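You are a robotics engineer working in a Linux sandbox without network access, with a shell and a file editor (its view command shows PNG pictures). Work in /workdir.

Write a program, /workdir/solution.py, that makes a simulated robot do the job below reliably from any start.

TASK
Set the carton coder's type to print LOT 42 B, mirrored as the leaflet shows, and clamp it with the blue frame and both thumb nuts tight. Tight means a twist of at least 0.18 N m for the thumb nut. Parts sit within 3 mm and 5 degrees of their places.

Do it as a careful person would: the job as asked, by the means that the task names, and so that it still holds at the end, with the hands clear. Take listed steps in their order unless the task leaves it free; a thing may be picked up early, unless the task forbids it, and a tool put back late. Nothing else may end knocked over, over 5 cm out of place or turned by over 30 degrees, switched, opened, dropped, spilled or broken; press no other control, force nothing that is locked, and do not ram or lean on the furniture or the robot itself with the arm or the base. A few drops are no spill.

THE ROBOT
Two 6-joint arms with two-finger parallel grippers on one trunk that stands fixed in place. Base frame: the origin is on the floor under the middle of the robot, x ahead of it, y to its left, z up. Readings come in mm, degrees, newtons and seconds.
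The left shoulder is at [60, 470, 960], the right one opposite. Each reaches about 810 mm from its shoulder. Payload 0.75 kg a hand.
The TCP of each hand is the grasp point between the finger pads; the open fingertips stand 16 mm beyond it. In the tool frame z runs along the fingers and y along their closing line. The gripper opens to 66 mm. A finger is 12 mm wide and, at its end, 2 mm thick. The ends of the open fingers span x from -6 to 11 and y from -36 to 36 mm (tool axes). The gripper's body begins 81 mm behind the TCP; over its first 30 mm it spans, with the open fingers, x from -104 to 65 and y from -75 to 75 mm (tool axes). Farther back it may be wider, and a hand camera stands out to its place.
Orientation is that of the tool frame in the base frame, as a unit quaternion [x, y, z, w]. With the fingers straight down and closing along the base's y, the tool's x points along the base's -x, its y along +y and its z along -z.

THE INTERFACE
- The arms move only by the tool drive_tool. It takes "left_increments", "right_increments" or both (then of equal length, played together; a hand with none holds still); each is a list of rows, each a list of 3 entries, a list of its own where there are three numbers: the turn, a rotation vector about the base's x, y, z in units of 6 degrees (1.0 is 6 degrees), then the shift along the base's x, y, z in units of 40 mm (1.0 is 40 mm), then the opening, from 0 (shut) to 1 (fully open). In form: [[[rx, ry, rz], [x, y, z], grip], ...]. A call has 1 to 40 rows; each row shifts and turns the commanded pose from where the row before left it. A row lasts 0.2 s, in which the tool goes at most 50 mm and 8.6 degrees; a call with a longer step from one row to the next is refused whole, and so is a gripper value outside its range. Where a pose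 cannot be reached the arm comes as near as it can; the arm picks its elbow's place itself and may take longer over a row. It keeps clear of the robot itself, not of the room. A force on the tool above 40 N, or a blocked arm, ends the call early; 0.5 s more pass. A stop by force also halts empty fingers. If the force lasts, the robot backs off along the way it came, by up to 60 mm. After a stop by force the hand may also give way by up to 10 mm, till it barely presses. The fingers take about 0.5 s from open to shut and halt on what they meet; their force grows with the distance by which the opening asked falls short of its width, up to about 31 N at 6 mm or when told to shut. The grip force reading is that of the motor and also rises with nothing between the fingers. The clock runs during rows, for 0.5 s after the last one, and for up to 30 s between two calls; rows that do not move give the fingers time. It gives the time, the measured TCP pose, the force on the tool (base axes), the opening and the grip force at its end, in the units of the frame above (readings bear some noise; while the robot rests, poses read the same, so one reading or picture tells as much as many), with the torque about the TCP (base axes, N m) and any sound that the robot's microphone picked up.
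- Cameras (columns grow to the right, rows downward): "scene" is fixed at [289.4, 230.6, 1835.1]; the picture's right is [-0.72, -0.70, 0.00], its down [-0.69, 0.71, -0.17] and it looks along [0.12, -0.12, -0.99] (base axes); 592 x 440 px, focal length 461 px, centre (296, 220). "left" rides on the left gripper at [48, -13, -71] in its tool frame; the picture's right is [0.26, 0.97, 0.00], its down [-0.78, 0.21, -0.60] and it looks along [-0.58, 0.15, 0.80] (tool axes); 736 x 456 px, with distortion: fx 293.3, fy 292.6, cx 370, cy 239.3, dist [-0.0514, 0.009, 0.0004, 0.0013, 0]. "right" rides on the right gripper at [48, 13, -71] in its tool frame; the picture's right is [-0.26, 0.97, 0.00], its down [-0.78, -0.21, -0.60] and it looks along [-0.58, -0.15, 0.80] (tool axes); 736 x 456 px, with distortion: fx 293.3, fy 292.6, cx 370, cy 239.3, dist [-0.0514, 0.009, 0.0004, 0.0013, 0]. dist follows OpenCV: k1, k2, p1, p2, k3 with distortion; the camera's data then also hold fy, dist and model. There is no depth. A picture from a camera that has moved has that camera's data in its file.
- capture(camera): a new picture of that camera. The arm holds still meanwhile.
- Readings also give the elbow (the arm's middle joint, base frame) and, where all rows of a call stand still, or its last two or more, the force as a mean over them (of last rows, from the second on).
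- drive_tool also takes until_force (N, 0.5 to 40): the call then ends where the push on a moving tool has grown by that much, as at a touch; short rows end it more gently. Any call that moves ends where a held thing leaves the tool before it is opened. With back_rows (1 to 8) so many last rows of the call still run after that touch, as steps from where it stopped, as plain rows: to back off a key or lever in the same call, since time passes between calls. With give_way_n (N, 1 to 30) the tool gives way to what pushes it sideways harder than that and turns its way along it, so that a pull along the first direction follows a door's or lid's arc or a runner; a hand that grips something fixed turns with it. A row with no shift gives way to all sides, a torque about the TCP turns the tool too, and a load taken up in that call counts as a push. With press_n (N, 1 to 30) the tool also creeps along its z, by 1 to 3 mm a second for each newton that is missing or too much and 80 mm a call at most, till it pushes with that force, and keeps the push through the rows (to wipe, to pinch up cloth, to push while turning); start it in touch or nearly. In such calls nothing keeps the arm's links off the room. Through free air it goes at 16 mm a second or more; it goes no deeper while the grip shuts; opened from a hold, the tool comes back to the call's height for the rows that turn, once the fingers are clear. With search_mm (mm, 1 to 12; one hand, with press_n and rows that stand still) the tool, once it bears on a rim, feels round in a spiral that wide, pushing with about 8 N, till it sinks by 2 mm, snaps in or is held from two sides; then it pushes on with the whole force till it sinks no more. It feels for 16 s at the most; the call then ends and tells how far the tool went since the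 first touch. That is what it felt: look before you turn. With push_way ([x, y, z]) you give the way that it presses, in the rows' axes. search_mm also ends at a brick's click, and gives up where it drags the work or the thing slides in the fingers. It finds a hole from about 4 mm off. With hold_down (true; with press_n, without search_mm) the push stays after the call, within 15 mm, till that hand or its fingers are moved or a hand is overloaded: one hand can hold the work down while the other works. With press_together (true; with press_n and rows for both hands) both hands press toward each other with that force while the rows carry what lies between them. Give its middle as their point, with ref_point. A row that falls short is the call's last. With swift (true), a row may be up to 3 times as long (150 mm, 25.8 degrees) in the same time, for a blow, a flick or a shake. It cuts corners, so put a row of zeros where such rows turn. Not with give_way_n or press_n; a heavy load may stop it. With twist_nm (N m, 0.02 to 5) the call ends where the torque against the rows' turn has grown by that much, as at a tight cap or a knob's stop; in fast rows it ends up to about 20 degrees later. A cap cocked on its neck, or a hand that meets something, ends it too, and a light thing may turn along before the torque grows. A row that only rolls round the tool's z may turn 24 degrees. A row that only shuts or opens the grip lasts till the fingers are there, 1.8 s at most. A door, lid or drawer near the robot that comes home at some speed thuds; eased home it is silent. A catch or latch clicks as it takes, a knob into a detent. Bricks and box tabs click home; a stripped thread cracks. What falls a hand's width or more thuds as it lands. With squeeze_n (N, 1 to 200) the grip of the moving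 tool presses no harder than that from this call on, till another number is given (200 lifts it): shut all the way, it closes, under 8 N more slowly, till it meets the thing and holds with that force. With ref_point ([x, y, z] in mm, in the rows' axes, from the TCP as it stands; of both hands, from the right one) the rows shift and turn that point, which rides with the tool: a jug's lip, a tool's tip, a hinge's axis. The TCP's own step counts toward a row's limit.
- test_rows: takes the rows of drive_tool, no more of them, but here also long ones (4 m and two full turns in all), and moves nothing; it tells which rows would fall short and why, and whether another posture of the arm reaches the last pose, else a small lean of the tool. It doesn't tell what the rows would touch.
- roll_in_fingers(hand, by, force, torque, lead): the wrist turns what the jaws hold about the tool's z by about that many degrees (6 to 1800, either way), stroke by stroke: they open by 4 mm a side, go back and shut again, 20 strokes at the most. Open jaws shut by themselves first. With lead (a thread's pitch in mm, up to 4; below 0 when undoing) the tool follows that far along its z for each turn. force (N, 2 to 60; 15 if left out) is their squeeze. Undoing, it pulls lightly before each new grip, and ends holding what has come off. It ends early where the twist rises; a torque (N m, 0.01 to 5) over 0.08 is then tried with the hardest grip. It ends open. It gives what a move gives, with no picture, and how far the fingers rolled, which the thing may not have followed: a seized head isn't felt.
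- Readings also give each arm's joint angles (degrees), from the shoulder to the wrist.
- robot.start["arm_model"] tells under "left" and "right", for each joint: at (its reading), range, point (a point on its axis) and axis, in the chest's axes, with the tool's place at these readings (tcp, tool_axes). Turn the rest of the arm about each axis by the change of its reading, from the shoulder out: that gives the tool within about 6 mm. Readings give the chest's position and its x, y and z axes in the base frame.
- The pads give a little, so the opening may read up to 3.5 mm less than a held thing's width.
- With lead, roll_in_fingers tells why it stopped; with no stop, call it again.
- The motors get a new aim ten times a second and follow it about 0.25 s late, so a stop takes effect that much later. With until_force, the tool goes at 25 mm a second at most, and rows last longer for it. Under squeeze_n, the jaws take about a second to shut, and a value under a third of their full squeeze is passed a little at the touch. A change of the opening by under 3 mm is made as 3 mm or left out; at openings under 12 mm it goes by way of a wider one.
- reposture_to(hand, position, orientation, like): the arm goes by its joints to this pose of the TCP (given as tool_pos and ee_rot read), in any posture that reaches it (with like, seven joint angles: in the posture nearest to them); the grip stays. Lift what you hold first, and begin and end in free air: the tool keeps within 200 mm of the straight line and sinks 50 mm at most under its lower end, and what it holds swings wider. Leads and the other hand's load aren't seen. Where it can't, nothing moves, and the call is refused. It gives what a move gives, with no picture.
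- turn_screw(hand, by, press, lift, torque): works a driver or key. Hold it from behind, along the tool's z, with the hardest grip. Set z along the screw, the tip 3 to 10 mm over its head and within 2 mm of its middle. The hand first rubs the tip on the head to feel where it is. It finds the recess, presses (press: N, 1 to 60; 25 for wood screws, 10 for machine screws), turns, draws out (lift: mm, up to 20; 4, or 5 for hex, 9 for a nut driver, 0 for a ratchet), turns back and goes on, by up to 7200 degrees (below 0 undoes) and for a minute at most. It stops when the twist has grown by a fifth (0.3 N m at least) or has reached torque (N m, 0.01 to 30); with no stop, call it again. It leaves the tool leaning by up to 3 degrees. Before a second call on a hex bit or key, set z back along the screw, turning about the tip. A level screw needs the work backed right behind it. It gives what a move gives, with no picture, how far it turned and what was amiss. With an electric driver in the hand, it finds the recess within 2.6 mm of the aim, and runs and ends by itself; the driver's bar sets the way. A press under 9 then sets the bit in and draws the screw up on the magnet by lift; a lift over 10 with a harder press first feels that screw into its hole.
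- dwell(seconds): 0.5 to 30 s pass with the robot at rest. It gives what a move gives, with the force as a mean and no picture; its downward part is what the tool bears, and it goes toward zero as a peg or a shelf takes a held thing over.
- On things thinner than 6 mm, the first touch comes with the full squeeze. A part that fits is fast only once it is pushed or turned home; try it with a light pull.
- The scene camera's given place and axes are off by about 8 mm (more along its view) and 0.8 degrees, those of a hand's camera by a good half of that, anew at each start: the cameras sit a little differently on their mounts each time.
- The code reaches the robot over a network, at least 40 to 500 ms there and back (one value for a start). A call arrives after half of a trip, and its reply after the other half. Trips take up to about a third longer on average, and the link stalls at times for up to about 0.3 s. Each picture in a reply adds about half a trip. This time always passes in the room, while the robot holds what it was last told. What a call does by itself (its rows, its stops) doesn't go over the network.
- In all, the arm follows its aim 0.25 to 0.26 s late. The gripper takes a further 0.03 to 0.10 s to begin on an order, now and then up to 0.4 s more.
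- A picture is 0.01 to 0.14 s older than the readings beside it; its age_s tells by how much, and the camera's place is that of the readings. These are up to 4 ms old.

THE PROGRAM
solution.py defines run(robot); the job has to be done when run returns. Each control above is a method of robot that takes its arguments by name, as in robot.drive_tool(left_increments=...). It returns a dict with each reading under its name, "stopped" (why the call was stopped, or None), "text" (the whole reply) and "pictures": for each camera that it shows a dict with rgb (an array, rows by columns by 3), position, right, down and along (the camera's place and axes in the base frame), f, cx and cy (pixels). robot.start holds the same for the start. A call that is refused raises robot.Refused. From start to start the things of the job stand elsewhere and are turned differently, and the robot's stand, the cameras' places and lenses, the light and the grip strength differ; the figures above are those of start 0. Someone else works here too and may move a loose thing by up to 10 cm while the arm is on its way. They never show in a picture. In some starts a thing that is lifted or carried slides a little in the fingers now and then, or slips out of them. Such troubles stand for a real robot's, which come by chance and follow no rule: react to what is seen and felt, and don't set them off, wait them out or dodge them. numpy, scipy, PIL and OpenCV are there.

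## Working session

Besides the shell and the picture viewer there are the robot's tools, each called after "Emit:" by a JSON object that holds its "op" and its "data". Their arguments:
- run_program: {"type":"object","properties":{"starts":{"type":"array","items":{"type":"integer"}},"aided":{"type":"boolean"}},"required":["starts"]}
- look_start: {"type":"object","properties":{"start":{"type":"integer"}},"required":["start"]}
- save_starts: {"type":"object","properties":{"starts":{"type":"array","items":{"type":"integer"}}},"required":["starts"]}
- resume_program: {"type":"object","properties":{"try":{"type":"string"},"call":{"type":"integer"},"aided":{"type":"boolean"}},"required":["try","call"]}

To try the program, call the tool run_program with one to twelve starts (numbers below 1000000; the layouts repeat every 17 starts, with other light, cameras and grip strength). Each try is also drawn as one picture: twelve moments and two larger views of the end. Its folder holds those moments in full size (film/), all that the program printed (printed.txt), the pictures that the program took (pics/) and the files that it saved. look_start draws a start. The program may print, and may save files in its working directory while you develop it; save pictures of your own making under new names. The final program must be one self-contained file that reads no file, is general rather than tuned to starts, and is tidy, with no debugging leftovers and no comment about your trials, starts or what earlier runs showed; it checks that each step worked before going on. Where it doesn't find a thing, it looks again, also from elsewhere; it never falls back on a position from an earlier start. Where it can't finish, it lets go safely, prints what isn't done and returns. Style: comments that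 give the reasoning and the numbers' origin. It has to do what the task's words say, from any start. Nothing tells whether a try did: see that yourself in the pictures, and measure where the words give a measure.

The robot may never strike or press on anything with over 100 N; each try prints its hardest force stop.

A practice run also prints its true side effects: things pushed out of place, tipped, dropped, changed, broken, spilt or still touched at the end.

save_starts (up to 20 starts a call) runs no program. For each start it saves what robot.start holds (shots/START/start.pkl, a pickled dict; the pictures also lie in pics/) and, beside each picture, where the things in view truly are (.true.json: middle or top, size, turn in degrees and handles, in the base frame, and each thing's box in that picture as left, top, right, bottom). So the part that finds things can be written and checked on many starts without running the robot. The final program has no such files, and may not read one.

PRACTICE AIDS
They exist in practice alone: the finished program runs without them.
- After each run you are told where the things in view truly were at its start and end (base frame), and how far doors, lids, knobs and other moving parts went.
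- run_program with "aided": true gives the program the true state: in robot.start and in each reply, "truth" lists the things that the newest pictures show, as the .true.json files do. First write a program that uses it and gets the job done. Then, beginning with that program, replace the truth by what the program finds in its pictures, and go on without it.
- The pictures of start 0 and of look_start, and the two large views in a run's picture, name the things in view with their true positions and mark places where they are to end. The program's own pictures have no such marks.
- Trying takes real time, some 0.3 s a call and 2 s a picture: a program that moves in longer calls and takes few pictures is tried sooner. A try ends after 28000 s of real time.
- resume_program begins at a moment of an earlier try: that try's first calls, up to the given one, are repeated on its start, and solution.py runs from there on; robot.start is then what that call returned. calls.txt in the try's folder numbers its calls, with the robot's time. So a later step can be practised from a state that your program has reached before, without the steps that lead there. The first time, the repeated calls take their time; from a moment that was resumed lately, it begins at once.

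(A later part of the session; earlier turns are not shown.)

View /workdir/tmp/scenes1.png

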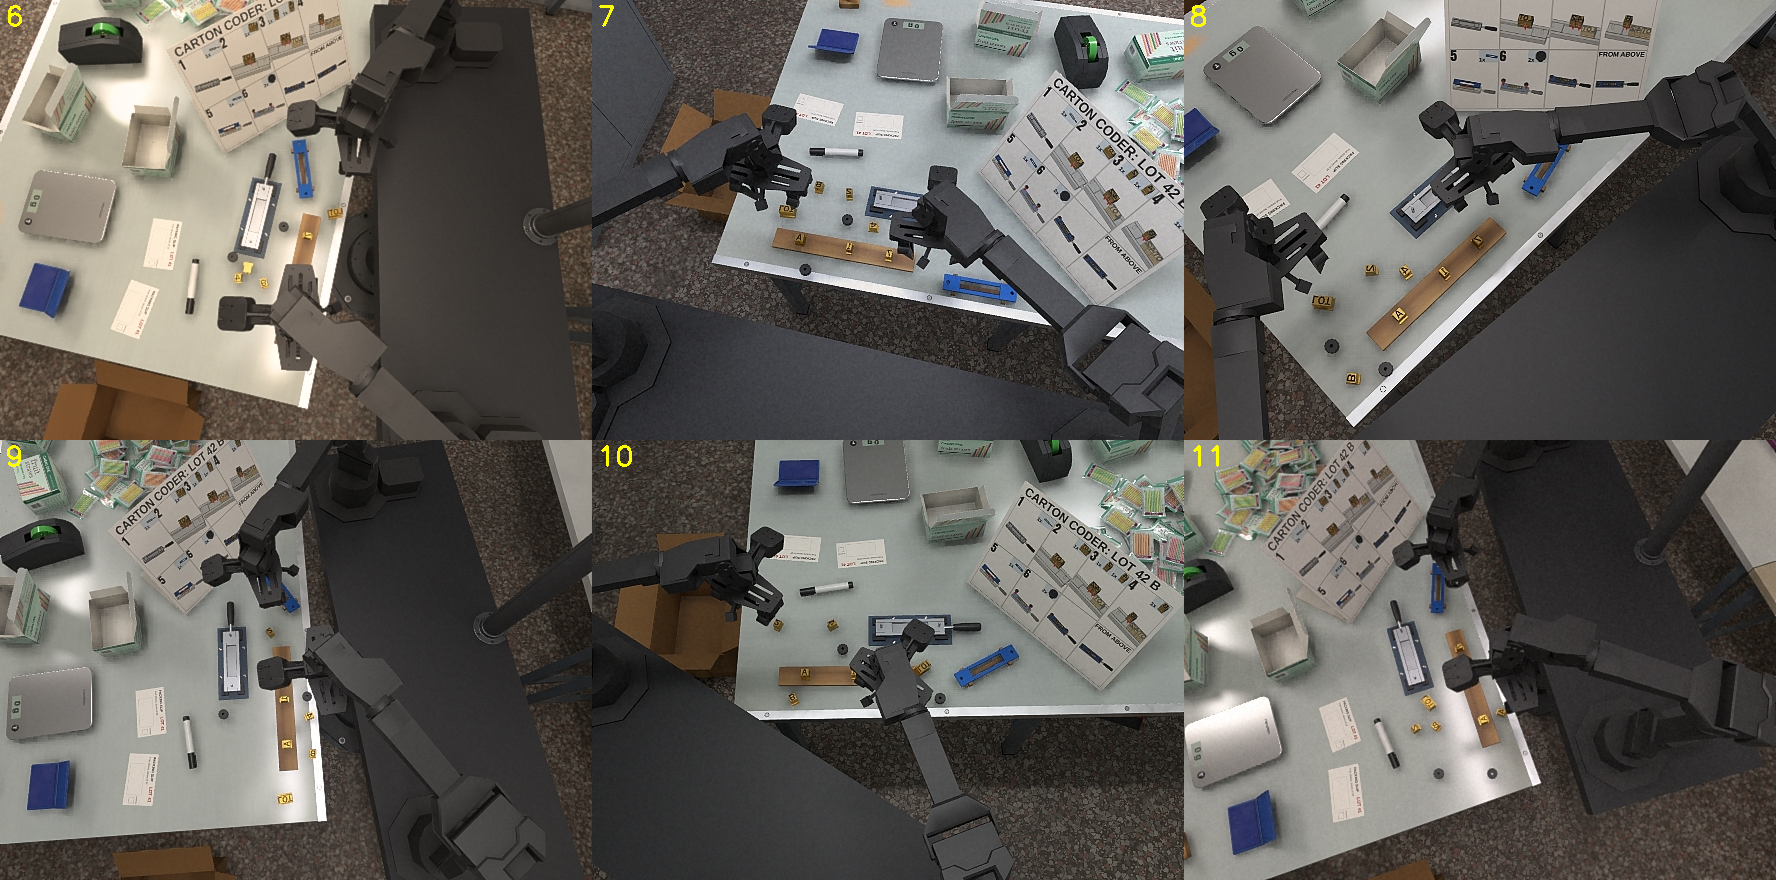

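View /workdir/tmp/scenes2.png

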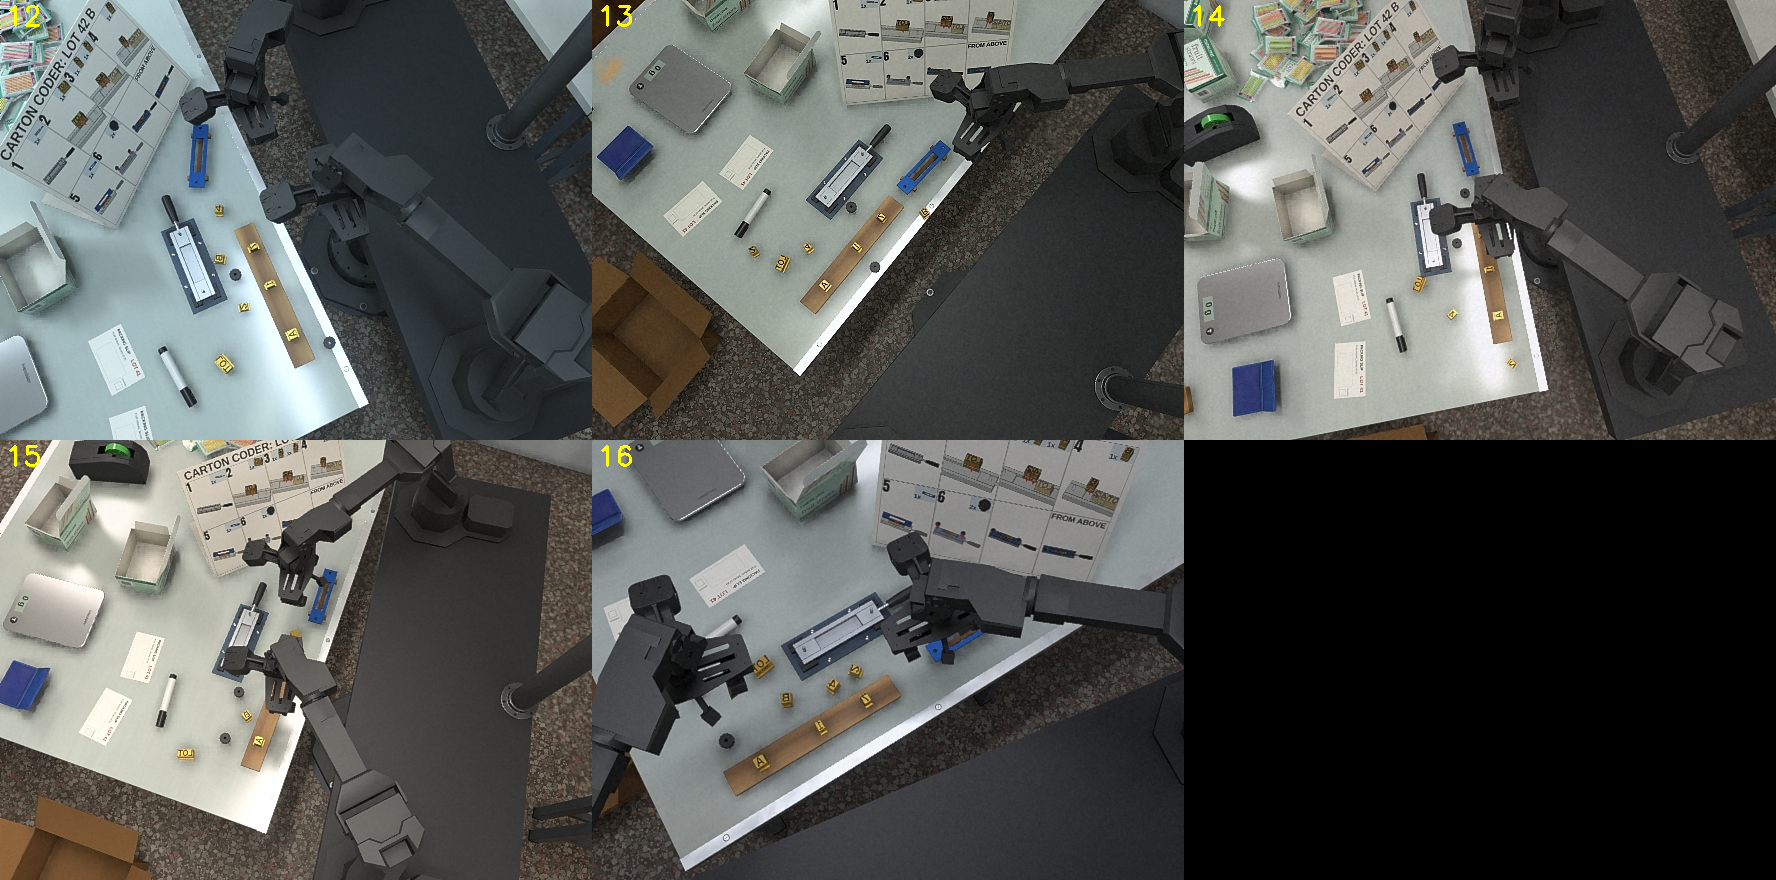

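```bash
cd /workdir; cat > solution.py <<'E'
import numpy as np, pickle, time, os, sys
from scipy.spatial.transform import Rotation as Rot
DOWN=np.diag([-1.,1,-1])
def Rz(a): return Rot.from_euler('z',a,degrees=True).as_matrix()
def Ry(a): return Rot.from_euler('y',a,degrees=True).as_matrix()
class Arm:
    def __init__(s,robot,name):
        s.r=robot;s.n=name;s.last=robot.start
        s.cp=s.pos.copy();s.cR=s.R.copy();s.g=1.0
    @property
    def pos(s): return np.array(s.last[s.n+'_tool_pos'],float)
    @property
    def R(s): return Rot.from_quat(s.last[s.n+'_ee_rot']).as_matrix()
    def go(s,p,R,g=None,v=40,w=8,**k):
        if g is not None: s.g=g
        p=np.array(p,float)
        d=p-s.cp; rv=np.degrees(Rot.from_matrix(R@s.cR.T).as_rotvec())
        n=max(1,int(np.ceil(max(np.linalg.norm(d)/v,np.linalg.norm(rv)/w))))
        rows=[[list(rv/n/6),list(d/n/40),s.g]]*n
        t=time.time()
        s.last=s.r.drive_tool(**{s.n+'_increments':rows},**k)
        s.cp=p;s.cR=R
        print(s.n,'go',p.round(1),'err',(s.pos-p).round(1),np.degrees(Rot.from_matrix(s.R@R.T).as_rotvec()).round(1),s.last['stopped'],s.last[s.n+'_ft_force'],s.last[s.n+'_joint angles'],list(s.last['pictures']),round(time.time()-t,2))
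def run(robot):
    print(os.getcwd(), sys.version)
    print(robot.start.get('truth'))
    L=Arm(robot,'left');R=Arm(robot,'right')
    R.go([200,-450,1100],DOWN)
    print(R.last['text'])
    L.go([330,-120,1030],Rz(-46)@Ry(-45)@DOWN,g=1)
    t=time.time();c=robot.capture(camera='left');print(c['text'],time.time()-t)
    L.go([480,-150,990],Rz(-46)@Ry(-45)@DOWN)
    robot.capture(camera='left')
    L.go([370,-260,990],Rz(-46)@Ry(-45)@DOWN)
    robot.capture(camera='left')
    L.go([370,-260,900],Rz(-46)@Ry(-45)@DOWN)
    robot.capture(camera='left')
    L.go([480,-150,900],Rz(-46)@Ry(-45)@DOWN)
    robot.capture(camera='left')
    L.go([523,-10,900],DOWN)
    robot.capture(camera='left')
    L.go([535,-10,830],DOWN)
    c=robot.capture(camera='left');print(c.get('truth'))
    L.go([480,-10,830],Ry(-30)@DOWN)
    robot.capture(camera='left')
    L.go([480,-10,860],DOWN)
    L.go([528,248,860],DOWN)
    L.go([528,248,815],DOWN)
    robot.capture(camera='left')
    L.go([454,243,815],DOWN)
    robot.capture(camera='left')
    L.go([440,243,815],Ry(-35)@DOWN)
    robot.capture(camera='left')
    L.go([440,243,860],DOWN,g=0.5)
    robot.capture(camera='left')
    L.go([440,243,860],DOWN,g=0)
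    robot.capture(camera='left')
    L.go([300,450,1000],DOWN,g=1)
    R.go([380,-200,1000],DOWN)
    R.go([380,-200,840],DOWN)
    robot.capture(camera='right')
E
```

```text
(no output)
```

Emit:
{"op": "run_program", "data": {"starts": [0], "aided": true}}

```text
start 0: the program ran to its end; ended at 31 s after 33 calls; force stops 0; side effects: none; picture: runs/003_start0/film.png
truly, at the start (base frame, mm): letter b type block middle [330.0, -87.0, 764.0], turned -45.0 degrees; figure two type block middle [431.0, 362.0, 764.0], turned 47.0 degrees; figure four type block middle [455.0, -36.0, 764.0], turned 132.0 degrees; word lot type block middle [528.0, 248.0, 764.0], turned -160.0 degrees; clamp frame middle [395.0, -209.0, 765.0], turned -85.0 degrees; thumb nut middle [454.0, 243.0, 762.0], turned 73.0 degrees; thumb nut middle [526.0, 341.0, 762.0], turned -128.0 degrees; figure one type block middle [392.0, 124.0, 772.0], turned -91.0 degrees; letter a type block middle [395.0, 239.0, 772.0], turned -91.0 degrees; type board middle [392.0, 139.0, 754.0], turned -91.0 degrees; figure seven type block middle [390.0, 33.0, 772.0], turned -91.0 degrees; frame rest middle [395.0, -209.0, 756.0], turned -85.0 degrees; type holder middle [523.0, -39.0, 772.0], turned -91.0 degrees; leaflet middle [564.0, -358.0, 883.0], turned -136.0 degrees; marker pen middle [645.0, 205.0, 759.0], turned 7.0 degrees; marker cap middle [638.0, 257.0, 758.0], turned 7.0 degrees
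truly, at the end (base frame, mm): letter b type block middle [330.0, -87.0, 764.0], turned -45.0 degrees; figure two type block middle [431.0, 362.0, 764.0], turned 47.0 degrees; figure four type block middle [455.0, -36.0, 764.0], turned 132.0 degrees; word lot type block middle [528.0, 248.0, 764.0], turned -160.0 degrees; clamp frame middle [395.0, -209.0, 765.0], turned -85.0 degrees; thumb nut middle [454.0, 243.0, 762.0], turned 73.0 degrees; thumb nut middle [526.0, 341.0, 762.0], turned -128.0 degrees; frame rest middle [395.0, -209.0, 756.0], turned -85.0 degrees; leaflet middle [564.0, -358.0, 883.0], turned -136.0 degrees; type holder middle [523.0, -39.0, 772.0], turned -91.0 degrees; figure seven type block middle [390.0, 33.0, 772.0], turned -91.0 degrees; letter a type block middle [395.0, 239.0, 772.0], turned -91.0 degrees; figure one type block middle [392.0, 124.0, 772.0], turned -91.0 degrees; type board middle [392.0, 139.0, 754.0], turned -91.0 degrees; rear open box tuck flap middle [736.0, -132.0, 922.0], turned to 62.0 degrees (shut 10.0, open 80.0); rear open box lid middle [756.0, -130.0, 865.0], turned to 115.0 degrees (shut 0.0, open 115.0)
truly, parts that move: rear open box tuck flap turns from 10 (shut) to 80 (open) degrees: 62 at the start, 62 to 62 on the way, 62 at the end; rear open box lid turns from 0 (shut) to 115 (open) degrees: 115 at the start, 115 to 115 on the way, 115 at the end; rear open box right dust flap turns from 0 (shut) to 150 (open) degrees: 112 at the start, 112 to 112 on the way, 112 at the end
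'size': [12.0, 24.0, 27.0], 'yaw': -91.0, 'tilt': 0, 'foot_top_z': [758.0, 785.0]}, {'name': 'type board', 'centre': [392.0, 139.0, 754.0], 'size': [330.0, 48.0, 8.0], 'yaw': -91.0, 'tilt': 0, 'foot_top_z': [750.0, 758.0]}, {'name': 'packing slip', 'centre': [747.0, 121.0, 751.0], 'size': [125.0, 75.0, 1.0], 'yaw': 94.0, 'tilt': 0, 'foot_top_z': [750.0, 751.0]}, {'name': 'marker cap', 'centre': [638.0, 257.0, 758.0], 'size': [18.0, 20.0, 40.0], 'yaw': 7.0, 'tilt': 90, 'foot_top_z': [745.0, 772.0]}, {'name': 'rear open box tuck flap', 'centre': [736.0, -132.0, 922.0], 'handles': [[737.0, -132.0, 929.0]], 'moves': 'turns', 'axis': [0.12, -0.99, 0.0], 'pivot': [734.0, -133.0, 913.0], 'now': 62.0, 'shut_open': [10.0, 80.0]}, {'name': 'rear open box lid', 'centre': [756.0, -130.0, 865.0], 'handles': [[734.0, -133.0, 912.0]], 'moves': 'turns', 'axis': [0.12, -0.99, 0.0], 'pivot': [778.0, -128.0, 817.0], 'now': 115.0, 'shut_open': [0.0, 115.0]}]
left go [480. -10. 830.] err [32.2 63.1 -8.1] [  3.4 -15.9 -20. ] None [4.4, -5.3, -3.2] [50.7, 43.9, 0.0, 81.2, -60.0, 29.9, 75.9] [] 0.95
left go [480. -10. 860.] err [31.6 57.6  6.1] [ -7.9 -17.  -18. ] None [-10.9, 8.3, -0.3] [44.1, 47.7, 0.0, 54.3, -3.8, 59.7, 27.3] [] 1.01
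left go [528. 248. 860.] err [34.5 56.6 -0.1] [ -8.3 -16.1 -17.8] None [9.8, -2.8, -1.2] [15.9, 30.7, 0.0, 86.7, 8.6, 46.0, -7.2] [] 1.24
left go [528. 248. 815.] err [35.8 55.6 15.2] [ -8.6 -17.5 -18. ] None [0.9, -0.8, 2.9] [15.9, 33.1, 0.0, 89.1, 9.9, 39.8, -9.0] [] 0.77
left go [454. 243. 815.] err [34.7 60.9  4.3] [ -8.3 -16.4 -18.3] None [7.9, -1.8, -2.9] [18.9, 24.0, 0.0, 108.0, 10.3, 30.9, -7.7] [] 0.69
left go [440. 243. 815.] err [41.  61.1  6.6] [  0.5  -0.1 -19.5] None [6.1, -2.1, -3.8] [22.4, 19.4, 0.0, 123.2, -38.6, 3.2, 40.5] [] 1.04
left go [440. 243. 860.] err [ 40.6  60.  -38.4] [ -5.3 -34.8 -19.3] None [5.8, -0.4, -3.2] [22.7, 19.4, 0.0, 123.1, -42.5, 3.5, 44.4] [] 0.89
left go [440. 243. 860.] err [ 40.3  59.9 -38.1] [ -5.4 -34.8 -19.2] None [5.9, -2.8, -4.2] [22.7, 19.3, 0.0, 123.2, -41.7, 3.5, 43.7] [] 0.67
left go [ 300.  450. 1000.] err [ 41.4  56.3 -35.6] [ -6.5 -34.9 -19.2] None [-0.9, -1.1, -3.8] [-23.8, -26.8, 0.0, 141.9, 35.5, 44.0, -65.2] [] 1.56
right go [ 380. -200. 1000.] err [-3.5 -6.4 -2.5] [0.3 0.6 0. ] None [-4.9, -5.6, -2.0] [39.5, 11.2, 0.0, 87.5, 0.6, 81.6, 39.4] [] 1.48
right go [ 380. -200.  840.] err [-1.7 -3.   7. ] [ 0.8 -0.3  0. ] None [1.6, -0.3, 1.8] [39.8, 21.6, 0.0, 103.0, 0.5, 54.7, 39.5] [] 1.02
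```

```bash
cd /workdir/runs/003_start0; cut -c1-400 printed.txt; cat calls.txt | cut -c1-200; ls . pics film
```

```text
/workdir/runs/003_start0 3.13.15 (main, Aug  5 2026, 12:25:43) [GCC 15.3.0]
[{'name': 'letter b type block', 'centre': [330.0, -87.0, 764.0], 'size': [18.0, 24.0, 27.0], 'yaw': -45.0, 'tilt': 0, 'foot_top_z': [750.0, 777.0]}, {'name': 'figure two type block', 'centre': [431.0, 362.0, 764.0], 'size': [15.0, 24.0, 27.0], 'yaw': 47.0, 'tilt': 0, 'foot_top_z': [750.0, 777.0]}, {'name': 'figure four type block', 'centre': [455.0, -36.0, 764.0], 'size': [16.0, 24.0, 27.0], 'yaw
right go [ 200. -450. 1100.] err [ 2.6 -0.7  7.2] [ 0.9 -0.3 -0.3] None [2.9, 0.8, 3.5] [6.5, -39.9, 0.0, 114.7, 0.9, 104.9, 7.0] [] 1.52
time: 2.4
left_tool_pos: [315.9, 161.2, 1037.8]
left_ee_rot: [0.002, 1.0, 0.008, -0.006]
left_ft_force: [2.0, -1.8, 1.4]
left_wrist_torque: [0.04, 0.14, -0.04]
left_grip_width: 65.9
left_finger_force: 0.0
left_joint angles: [50.4, 8.9, 0.0, 82.9, -0.1, 89.4, 50.2]
left_elbow: [127.1, 389.0, 1247.1]
right_tool_pos: [202.6, -450.7, 1107.2]
right_ee_rot: [0.003, 1.0, 0.008, 0.003]
right_ft_force: [2.9, 0.8, 3.5]
right_wrist_torque: [-0.03, -0.1, -0.08]
right_grip_width: 65.9
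right_finger_force: 0.1
right_joint angles: [6.5, -39.9, 0.0, 114.7, 0.9, 104.9, 7.0]
right_elbow: [-86.1, -486.8, 1228.0]
right joints allow a turn about the tool's z of: [170.0, -180.0]
chest position: [-0.1, 0.0, 959.9]
chest axes: [[1.0, 0.0, 0.0], [0.0, 1.0, 0.0], [0.0, 0.0, 1.0]]
left go [ 330. -120. 1030.] err [ 0.4  1.7 -7.8] [0.5 1.2 0.1] None [-3.5, 11.8, -2.6] [70.3, 34.4, 0.0, 57.0, -21.6, 49.5, 32.8] [] 1.38
taken 0.7231965065002441
left go [ 480. -150.  990.] err [-48.6   9.1   4.3] [-0.1  0.7 -0.4] None [-4.7, 7.8, -1.0] [61.5, 58.4, 0.0, 18.0, -11.7, 60.5, 17.0] [] 0.83
left go [ 370. -260.  990.] err [ 57.1 116.3   0.5] [ 0.4  0.7 -0.5] None [-3.0, 6.3, -0.1] [62.0, 60.2, 0.0, 15.1, -11.9, 62.2, 17.0] [] 0.54
left go [ 370. -260.  900.] err [ 58.2 116.8  -0.7] [ 0.6  0.8 -0.4] None [-2.0, 5.2, 1.9] [61.9, 56.2, 0.0, 40.3, -16.0, 41.6, 23.5] [] 0.77
left go [ 480. -150.  900.] err [ 55.  115.8 -11.7] [ 0.8  1.8 -0.3] None [11.6, -12.2, -1.3] [46.6, 49.3, 0.0, 55.4, 0.4, 32.2, 0.4] [] 0.88
left go [523. -10. 900.] err [36.6 56.7  7.1] [ -7.9 -17.5 -18.6] None [-5.4, 4.5, 0.2] [41.0, 63.4, 0.0, 16.1, -2.4, 81.6, 22.1] [] 0.97
left go [535. -10. 830.] err [34.3 57.7 11.3] [ -8.  -17.5 -18.6] None [1.3, -0.1, 2.9] [40.3, 64.6, 0.0, 26.2, -2.2, 70.1, 21.9] [] 0.66
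[{'name': 'letter b type block', 'centre': [330.0, -87.0, 764.0], 'size': [18.0, 24.0, 27.0], 'yaw': -45.0, 'tilt': 0, 'foot_top_z': [750.0, 777.0]}, {'name': 'figure two type block', 'centre': [431.0, 362.0, 764.0], 'size': [15.0, 24.0, 27.0], 'yaw': 47.0, 'tilt': 0, 'foot_top_z': [750.0, 777.0]}, {'name': 'figure four type block', 'centre': [455.0, -36.0, 764.0], 'size': [16.0, 24.0, 27.0], 'yaw
left go [480. -10. 830.] err [32.2 63.1 -8.1] [  3.4 -15.9 -20. ] None [4.4, -5.3, -3.2] [50.7, 43.9, 0.0, 81.2, -60.0, 29.9, 75.9] [] 0.95
left go [480. -10. 860.] err [31.6 57.6  6.1] [ -7.9 -17.  -18. ] None [-10.9, 8.3, -0.3] [44.1, 47.7, 0.0, 54.3, -3.8, 59.7, 27.3] [] 1.01
left go [528. 248. 860.] err [34.5 56.6 -0.1] [ -8.3 -16.1 -17.8] None [9.8, -2.8, -1.2] [15.9, 30.7, 0.0, 86.7, 8.6, 46.0, -7.2] [] 1.24
left go [528. 248. 815.] err [35.8 55.6 15.2] [ -8.6 -17.5 -18. ] None [0.9, -0.8, 2.9] [15.9, 33.1, 0.0, 89.1, 9.9, 39.8, -9.0] [] 0.77
left go [454. 243. 815.] err [34.7 60.9  4.3] [ -8.3 -16.4 -18.3] None [7.9, -1.8, -2.9] [18.9, 24.0, 0.0, 108.0, 10.3, 30.9, -7.7] [] 0.69
left go [440. 243. 815.] err [41.  61.1  6.6] [  0.5  -0.1 -19.5] None [6.1, -2.1, -3.8] [22.4, 19.4, 0.0, 123.2, -38.6, 3.2, 40.5] [] 1.04
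left go [440. 243. 860.] err [ 40.6  60.  -38.4] [ -5.3 -34.8 -19.3] None [5.8, -0.4, -3.2] [22.7, 19.4, 0.0, 123.1, -42.5, 3.5, 44.4] [] 0.89
left go [440. 243. 860.] err [ 40.3  59.9 -38.1] [ -5.4 -34.8 -19.2] None [5.9, -2.8, -4.2] [22.7, 19.3, 0.0, 123.2, -41.7, 3.5, 43.7] [] 0.67
left go [ 300.  450. 1000.] err [ 41.4  56.3 -35.6] [ -6.5 -34.9 -19.2] None [-0.9, -1.1, -3.8] [-23.8, -26.8, 0.0, 141.9, 35.5, 44.0, -65.2] [] 1.56
right go [ 380. -200. 1000.] err [-3.5 -6.4 -2.5] [0.3 0.6 0. ] None [-4.9, -5.6, -2.0] [39.5, 11.2, 0.0, 87.5, 0.6, 81.6, 39.4] [] 1.48
right go [ 380. -200.  840.] err [-1.7 -3.   7. ] [ 0.8 -0.3  0. ] None [1.6, -0.3, 1.8] [39.8, 21.6, 0.0, 103.0, 0.5, 54.7, 39.5] [] 1.02
1 2.4 s drive_tool
2 4.8 s drive_tool
3 4.8 s capture
4 6.2 s drive_tool
5 6.3 s capture
6 7.1 s drive_tool
7 7.2 s capture
8 8.5 s drive_tool
9 8.6 s capture
10 10.0 s drive_tool
11 10.1 s capture
12 11.7 s drive_tool
13 11.8 s capture
14 12.8 s drive_tool
15 12.9 s capture
16 14.4 s drive_tool
17 14.5 s capture
18 16.1 s drive_tool
19 18.1 s drive_tool
20 19.1 s drive_tool
21 19.2 s capture
22 20.2 s drive_tool
23 20.3 s capture
24 21.9 s drive_tool
25 22.0 s capture
26 23.3 s drive_tool
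27 23.4 s capture
28 24.4 s drive_tool
29 24.5 s capture
30 26.9 s drive_tool
31 29.3 s drive_tool
32 30.7 s drive_tool
33 30.8 s capture
.:
calls.txt
film
film.png
pics
printed.txt
solution.py

film:
00_0s.png
01_6s.png
02_6s.png
03_12s.png
04_12s.png
05_18s.png
06_18s.png
07_23s.png
08_23s.png
09_29s.png
10_29s.png
11_31s.png

pics:
000_left.json
000_left.png
000_right.json
000_right.png
000_scene.json
000_scene.png
003_left.json
003_left.png
006_left.json
006_left.png
008_left.json
008_left.png
010_left.json
010_left.png
012_left.json
012_left.png
015_left.json
015_left.png
017_left.json
017_left.png
019_left.json
019_left.png
024_left.json
024_left.png
026_left.json
026_left.png
028_left.json
028_left.png
031_left.json
031_left.png
033_left.json
033_left.png
038_right.json
038_right.png
```

View /workdir/runs/003_start0/film.png

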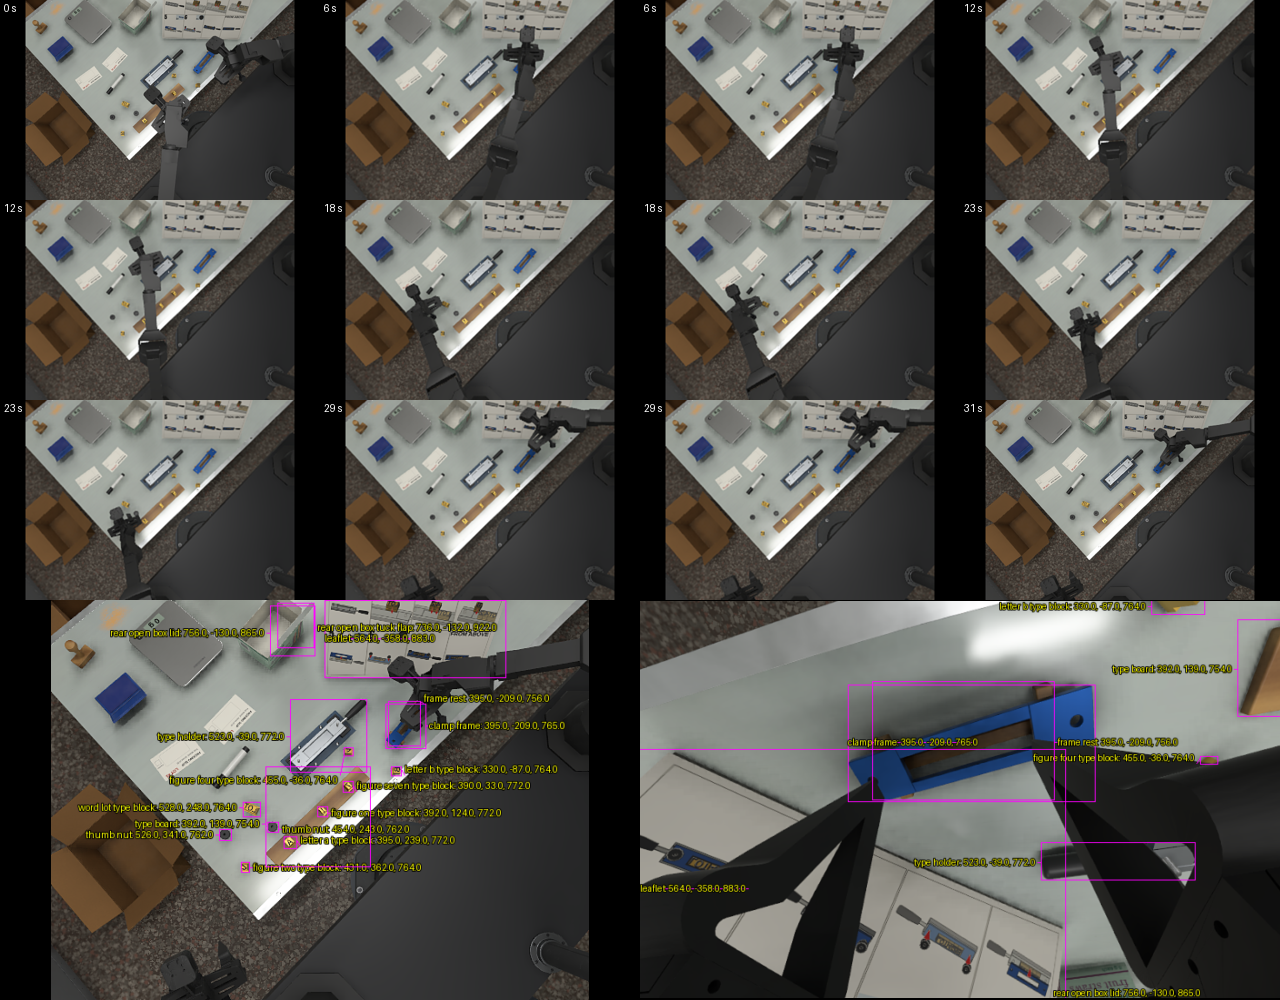

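```bash
cd /workdir; cat > mont.py <<'E'
import sys,cv2,numpy as np
# usage: mont.py out cols scale rot files...
out,cols,sc,rot=sys.argv[1],int(sys.argv[2]),float(sys.argv[3]),int(sys.argv[4])
ims=[]
for f in sys.argv[5:]:
    im=cv2.imread(f)
    if rot: im=im[::-1,::-1].copy()
    if ims: im=cv2.resize(im,ims[0].shape[1::-1],interpolation=cv2.INTER_CUBIC if sc>1 else cv2.INTER_AREA)
    else: im=cv2.resize(im,None,fx=sc,fy=sc,interpolation=cv2.INTER_CUBIC if sc>1 else cv2.INTER_AREA)
    cv2.putText(im,f.split('/')[-1][:-4],(3,14),0,0.5,(0,255,255),1)
    ims.append(im)
while len(ims)%cols: ims.append(np.zeros_like(ims[0]))
cv2.imwrite(out,np.vstack([np.hstack(ims[i:i+cols]) for i in range(0,len(ims),cols)]))
E
P=runs/003_start0/pics; python3 mont.py tmp/a.png 2 1.3 1 $P/003_left.png $P/006_left.png $P/010_left.png $P/012_left.png;  python3 mont.py tmp/b.png 2 1.2 0 $P/015_left.png $P/017_left.png $P/019_left.png $P/024_left.png $P/026_left.png $P/033_left.png
```

```text
(no output)
```

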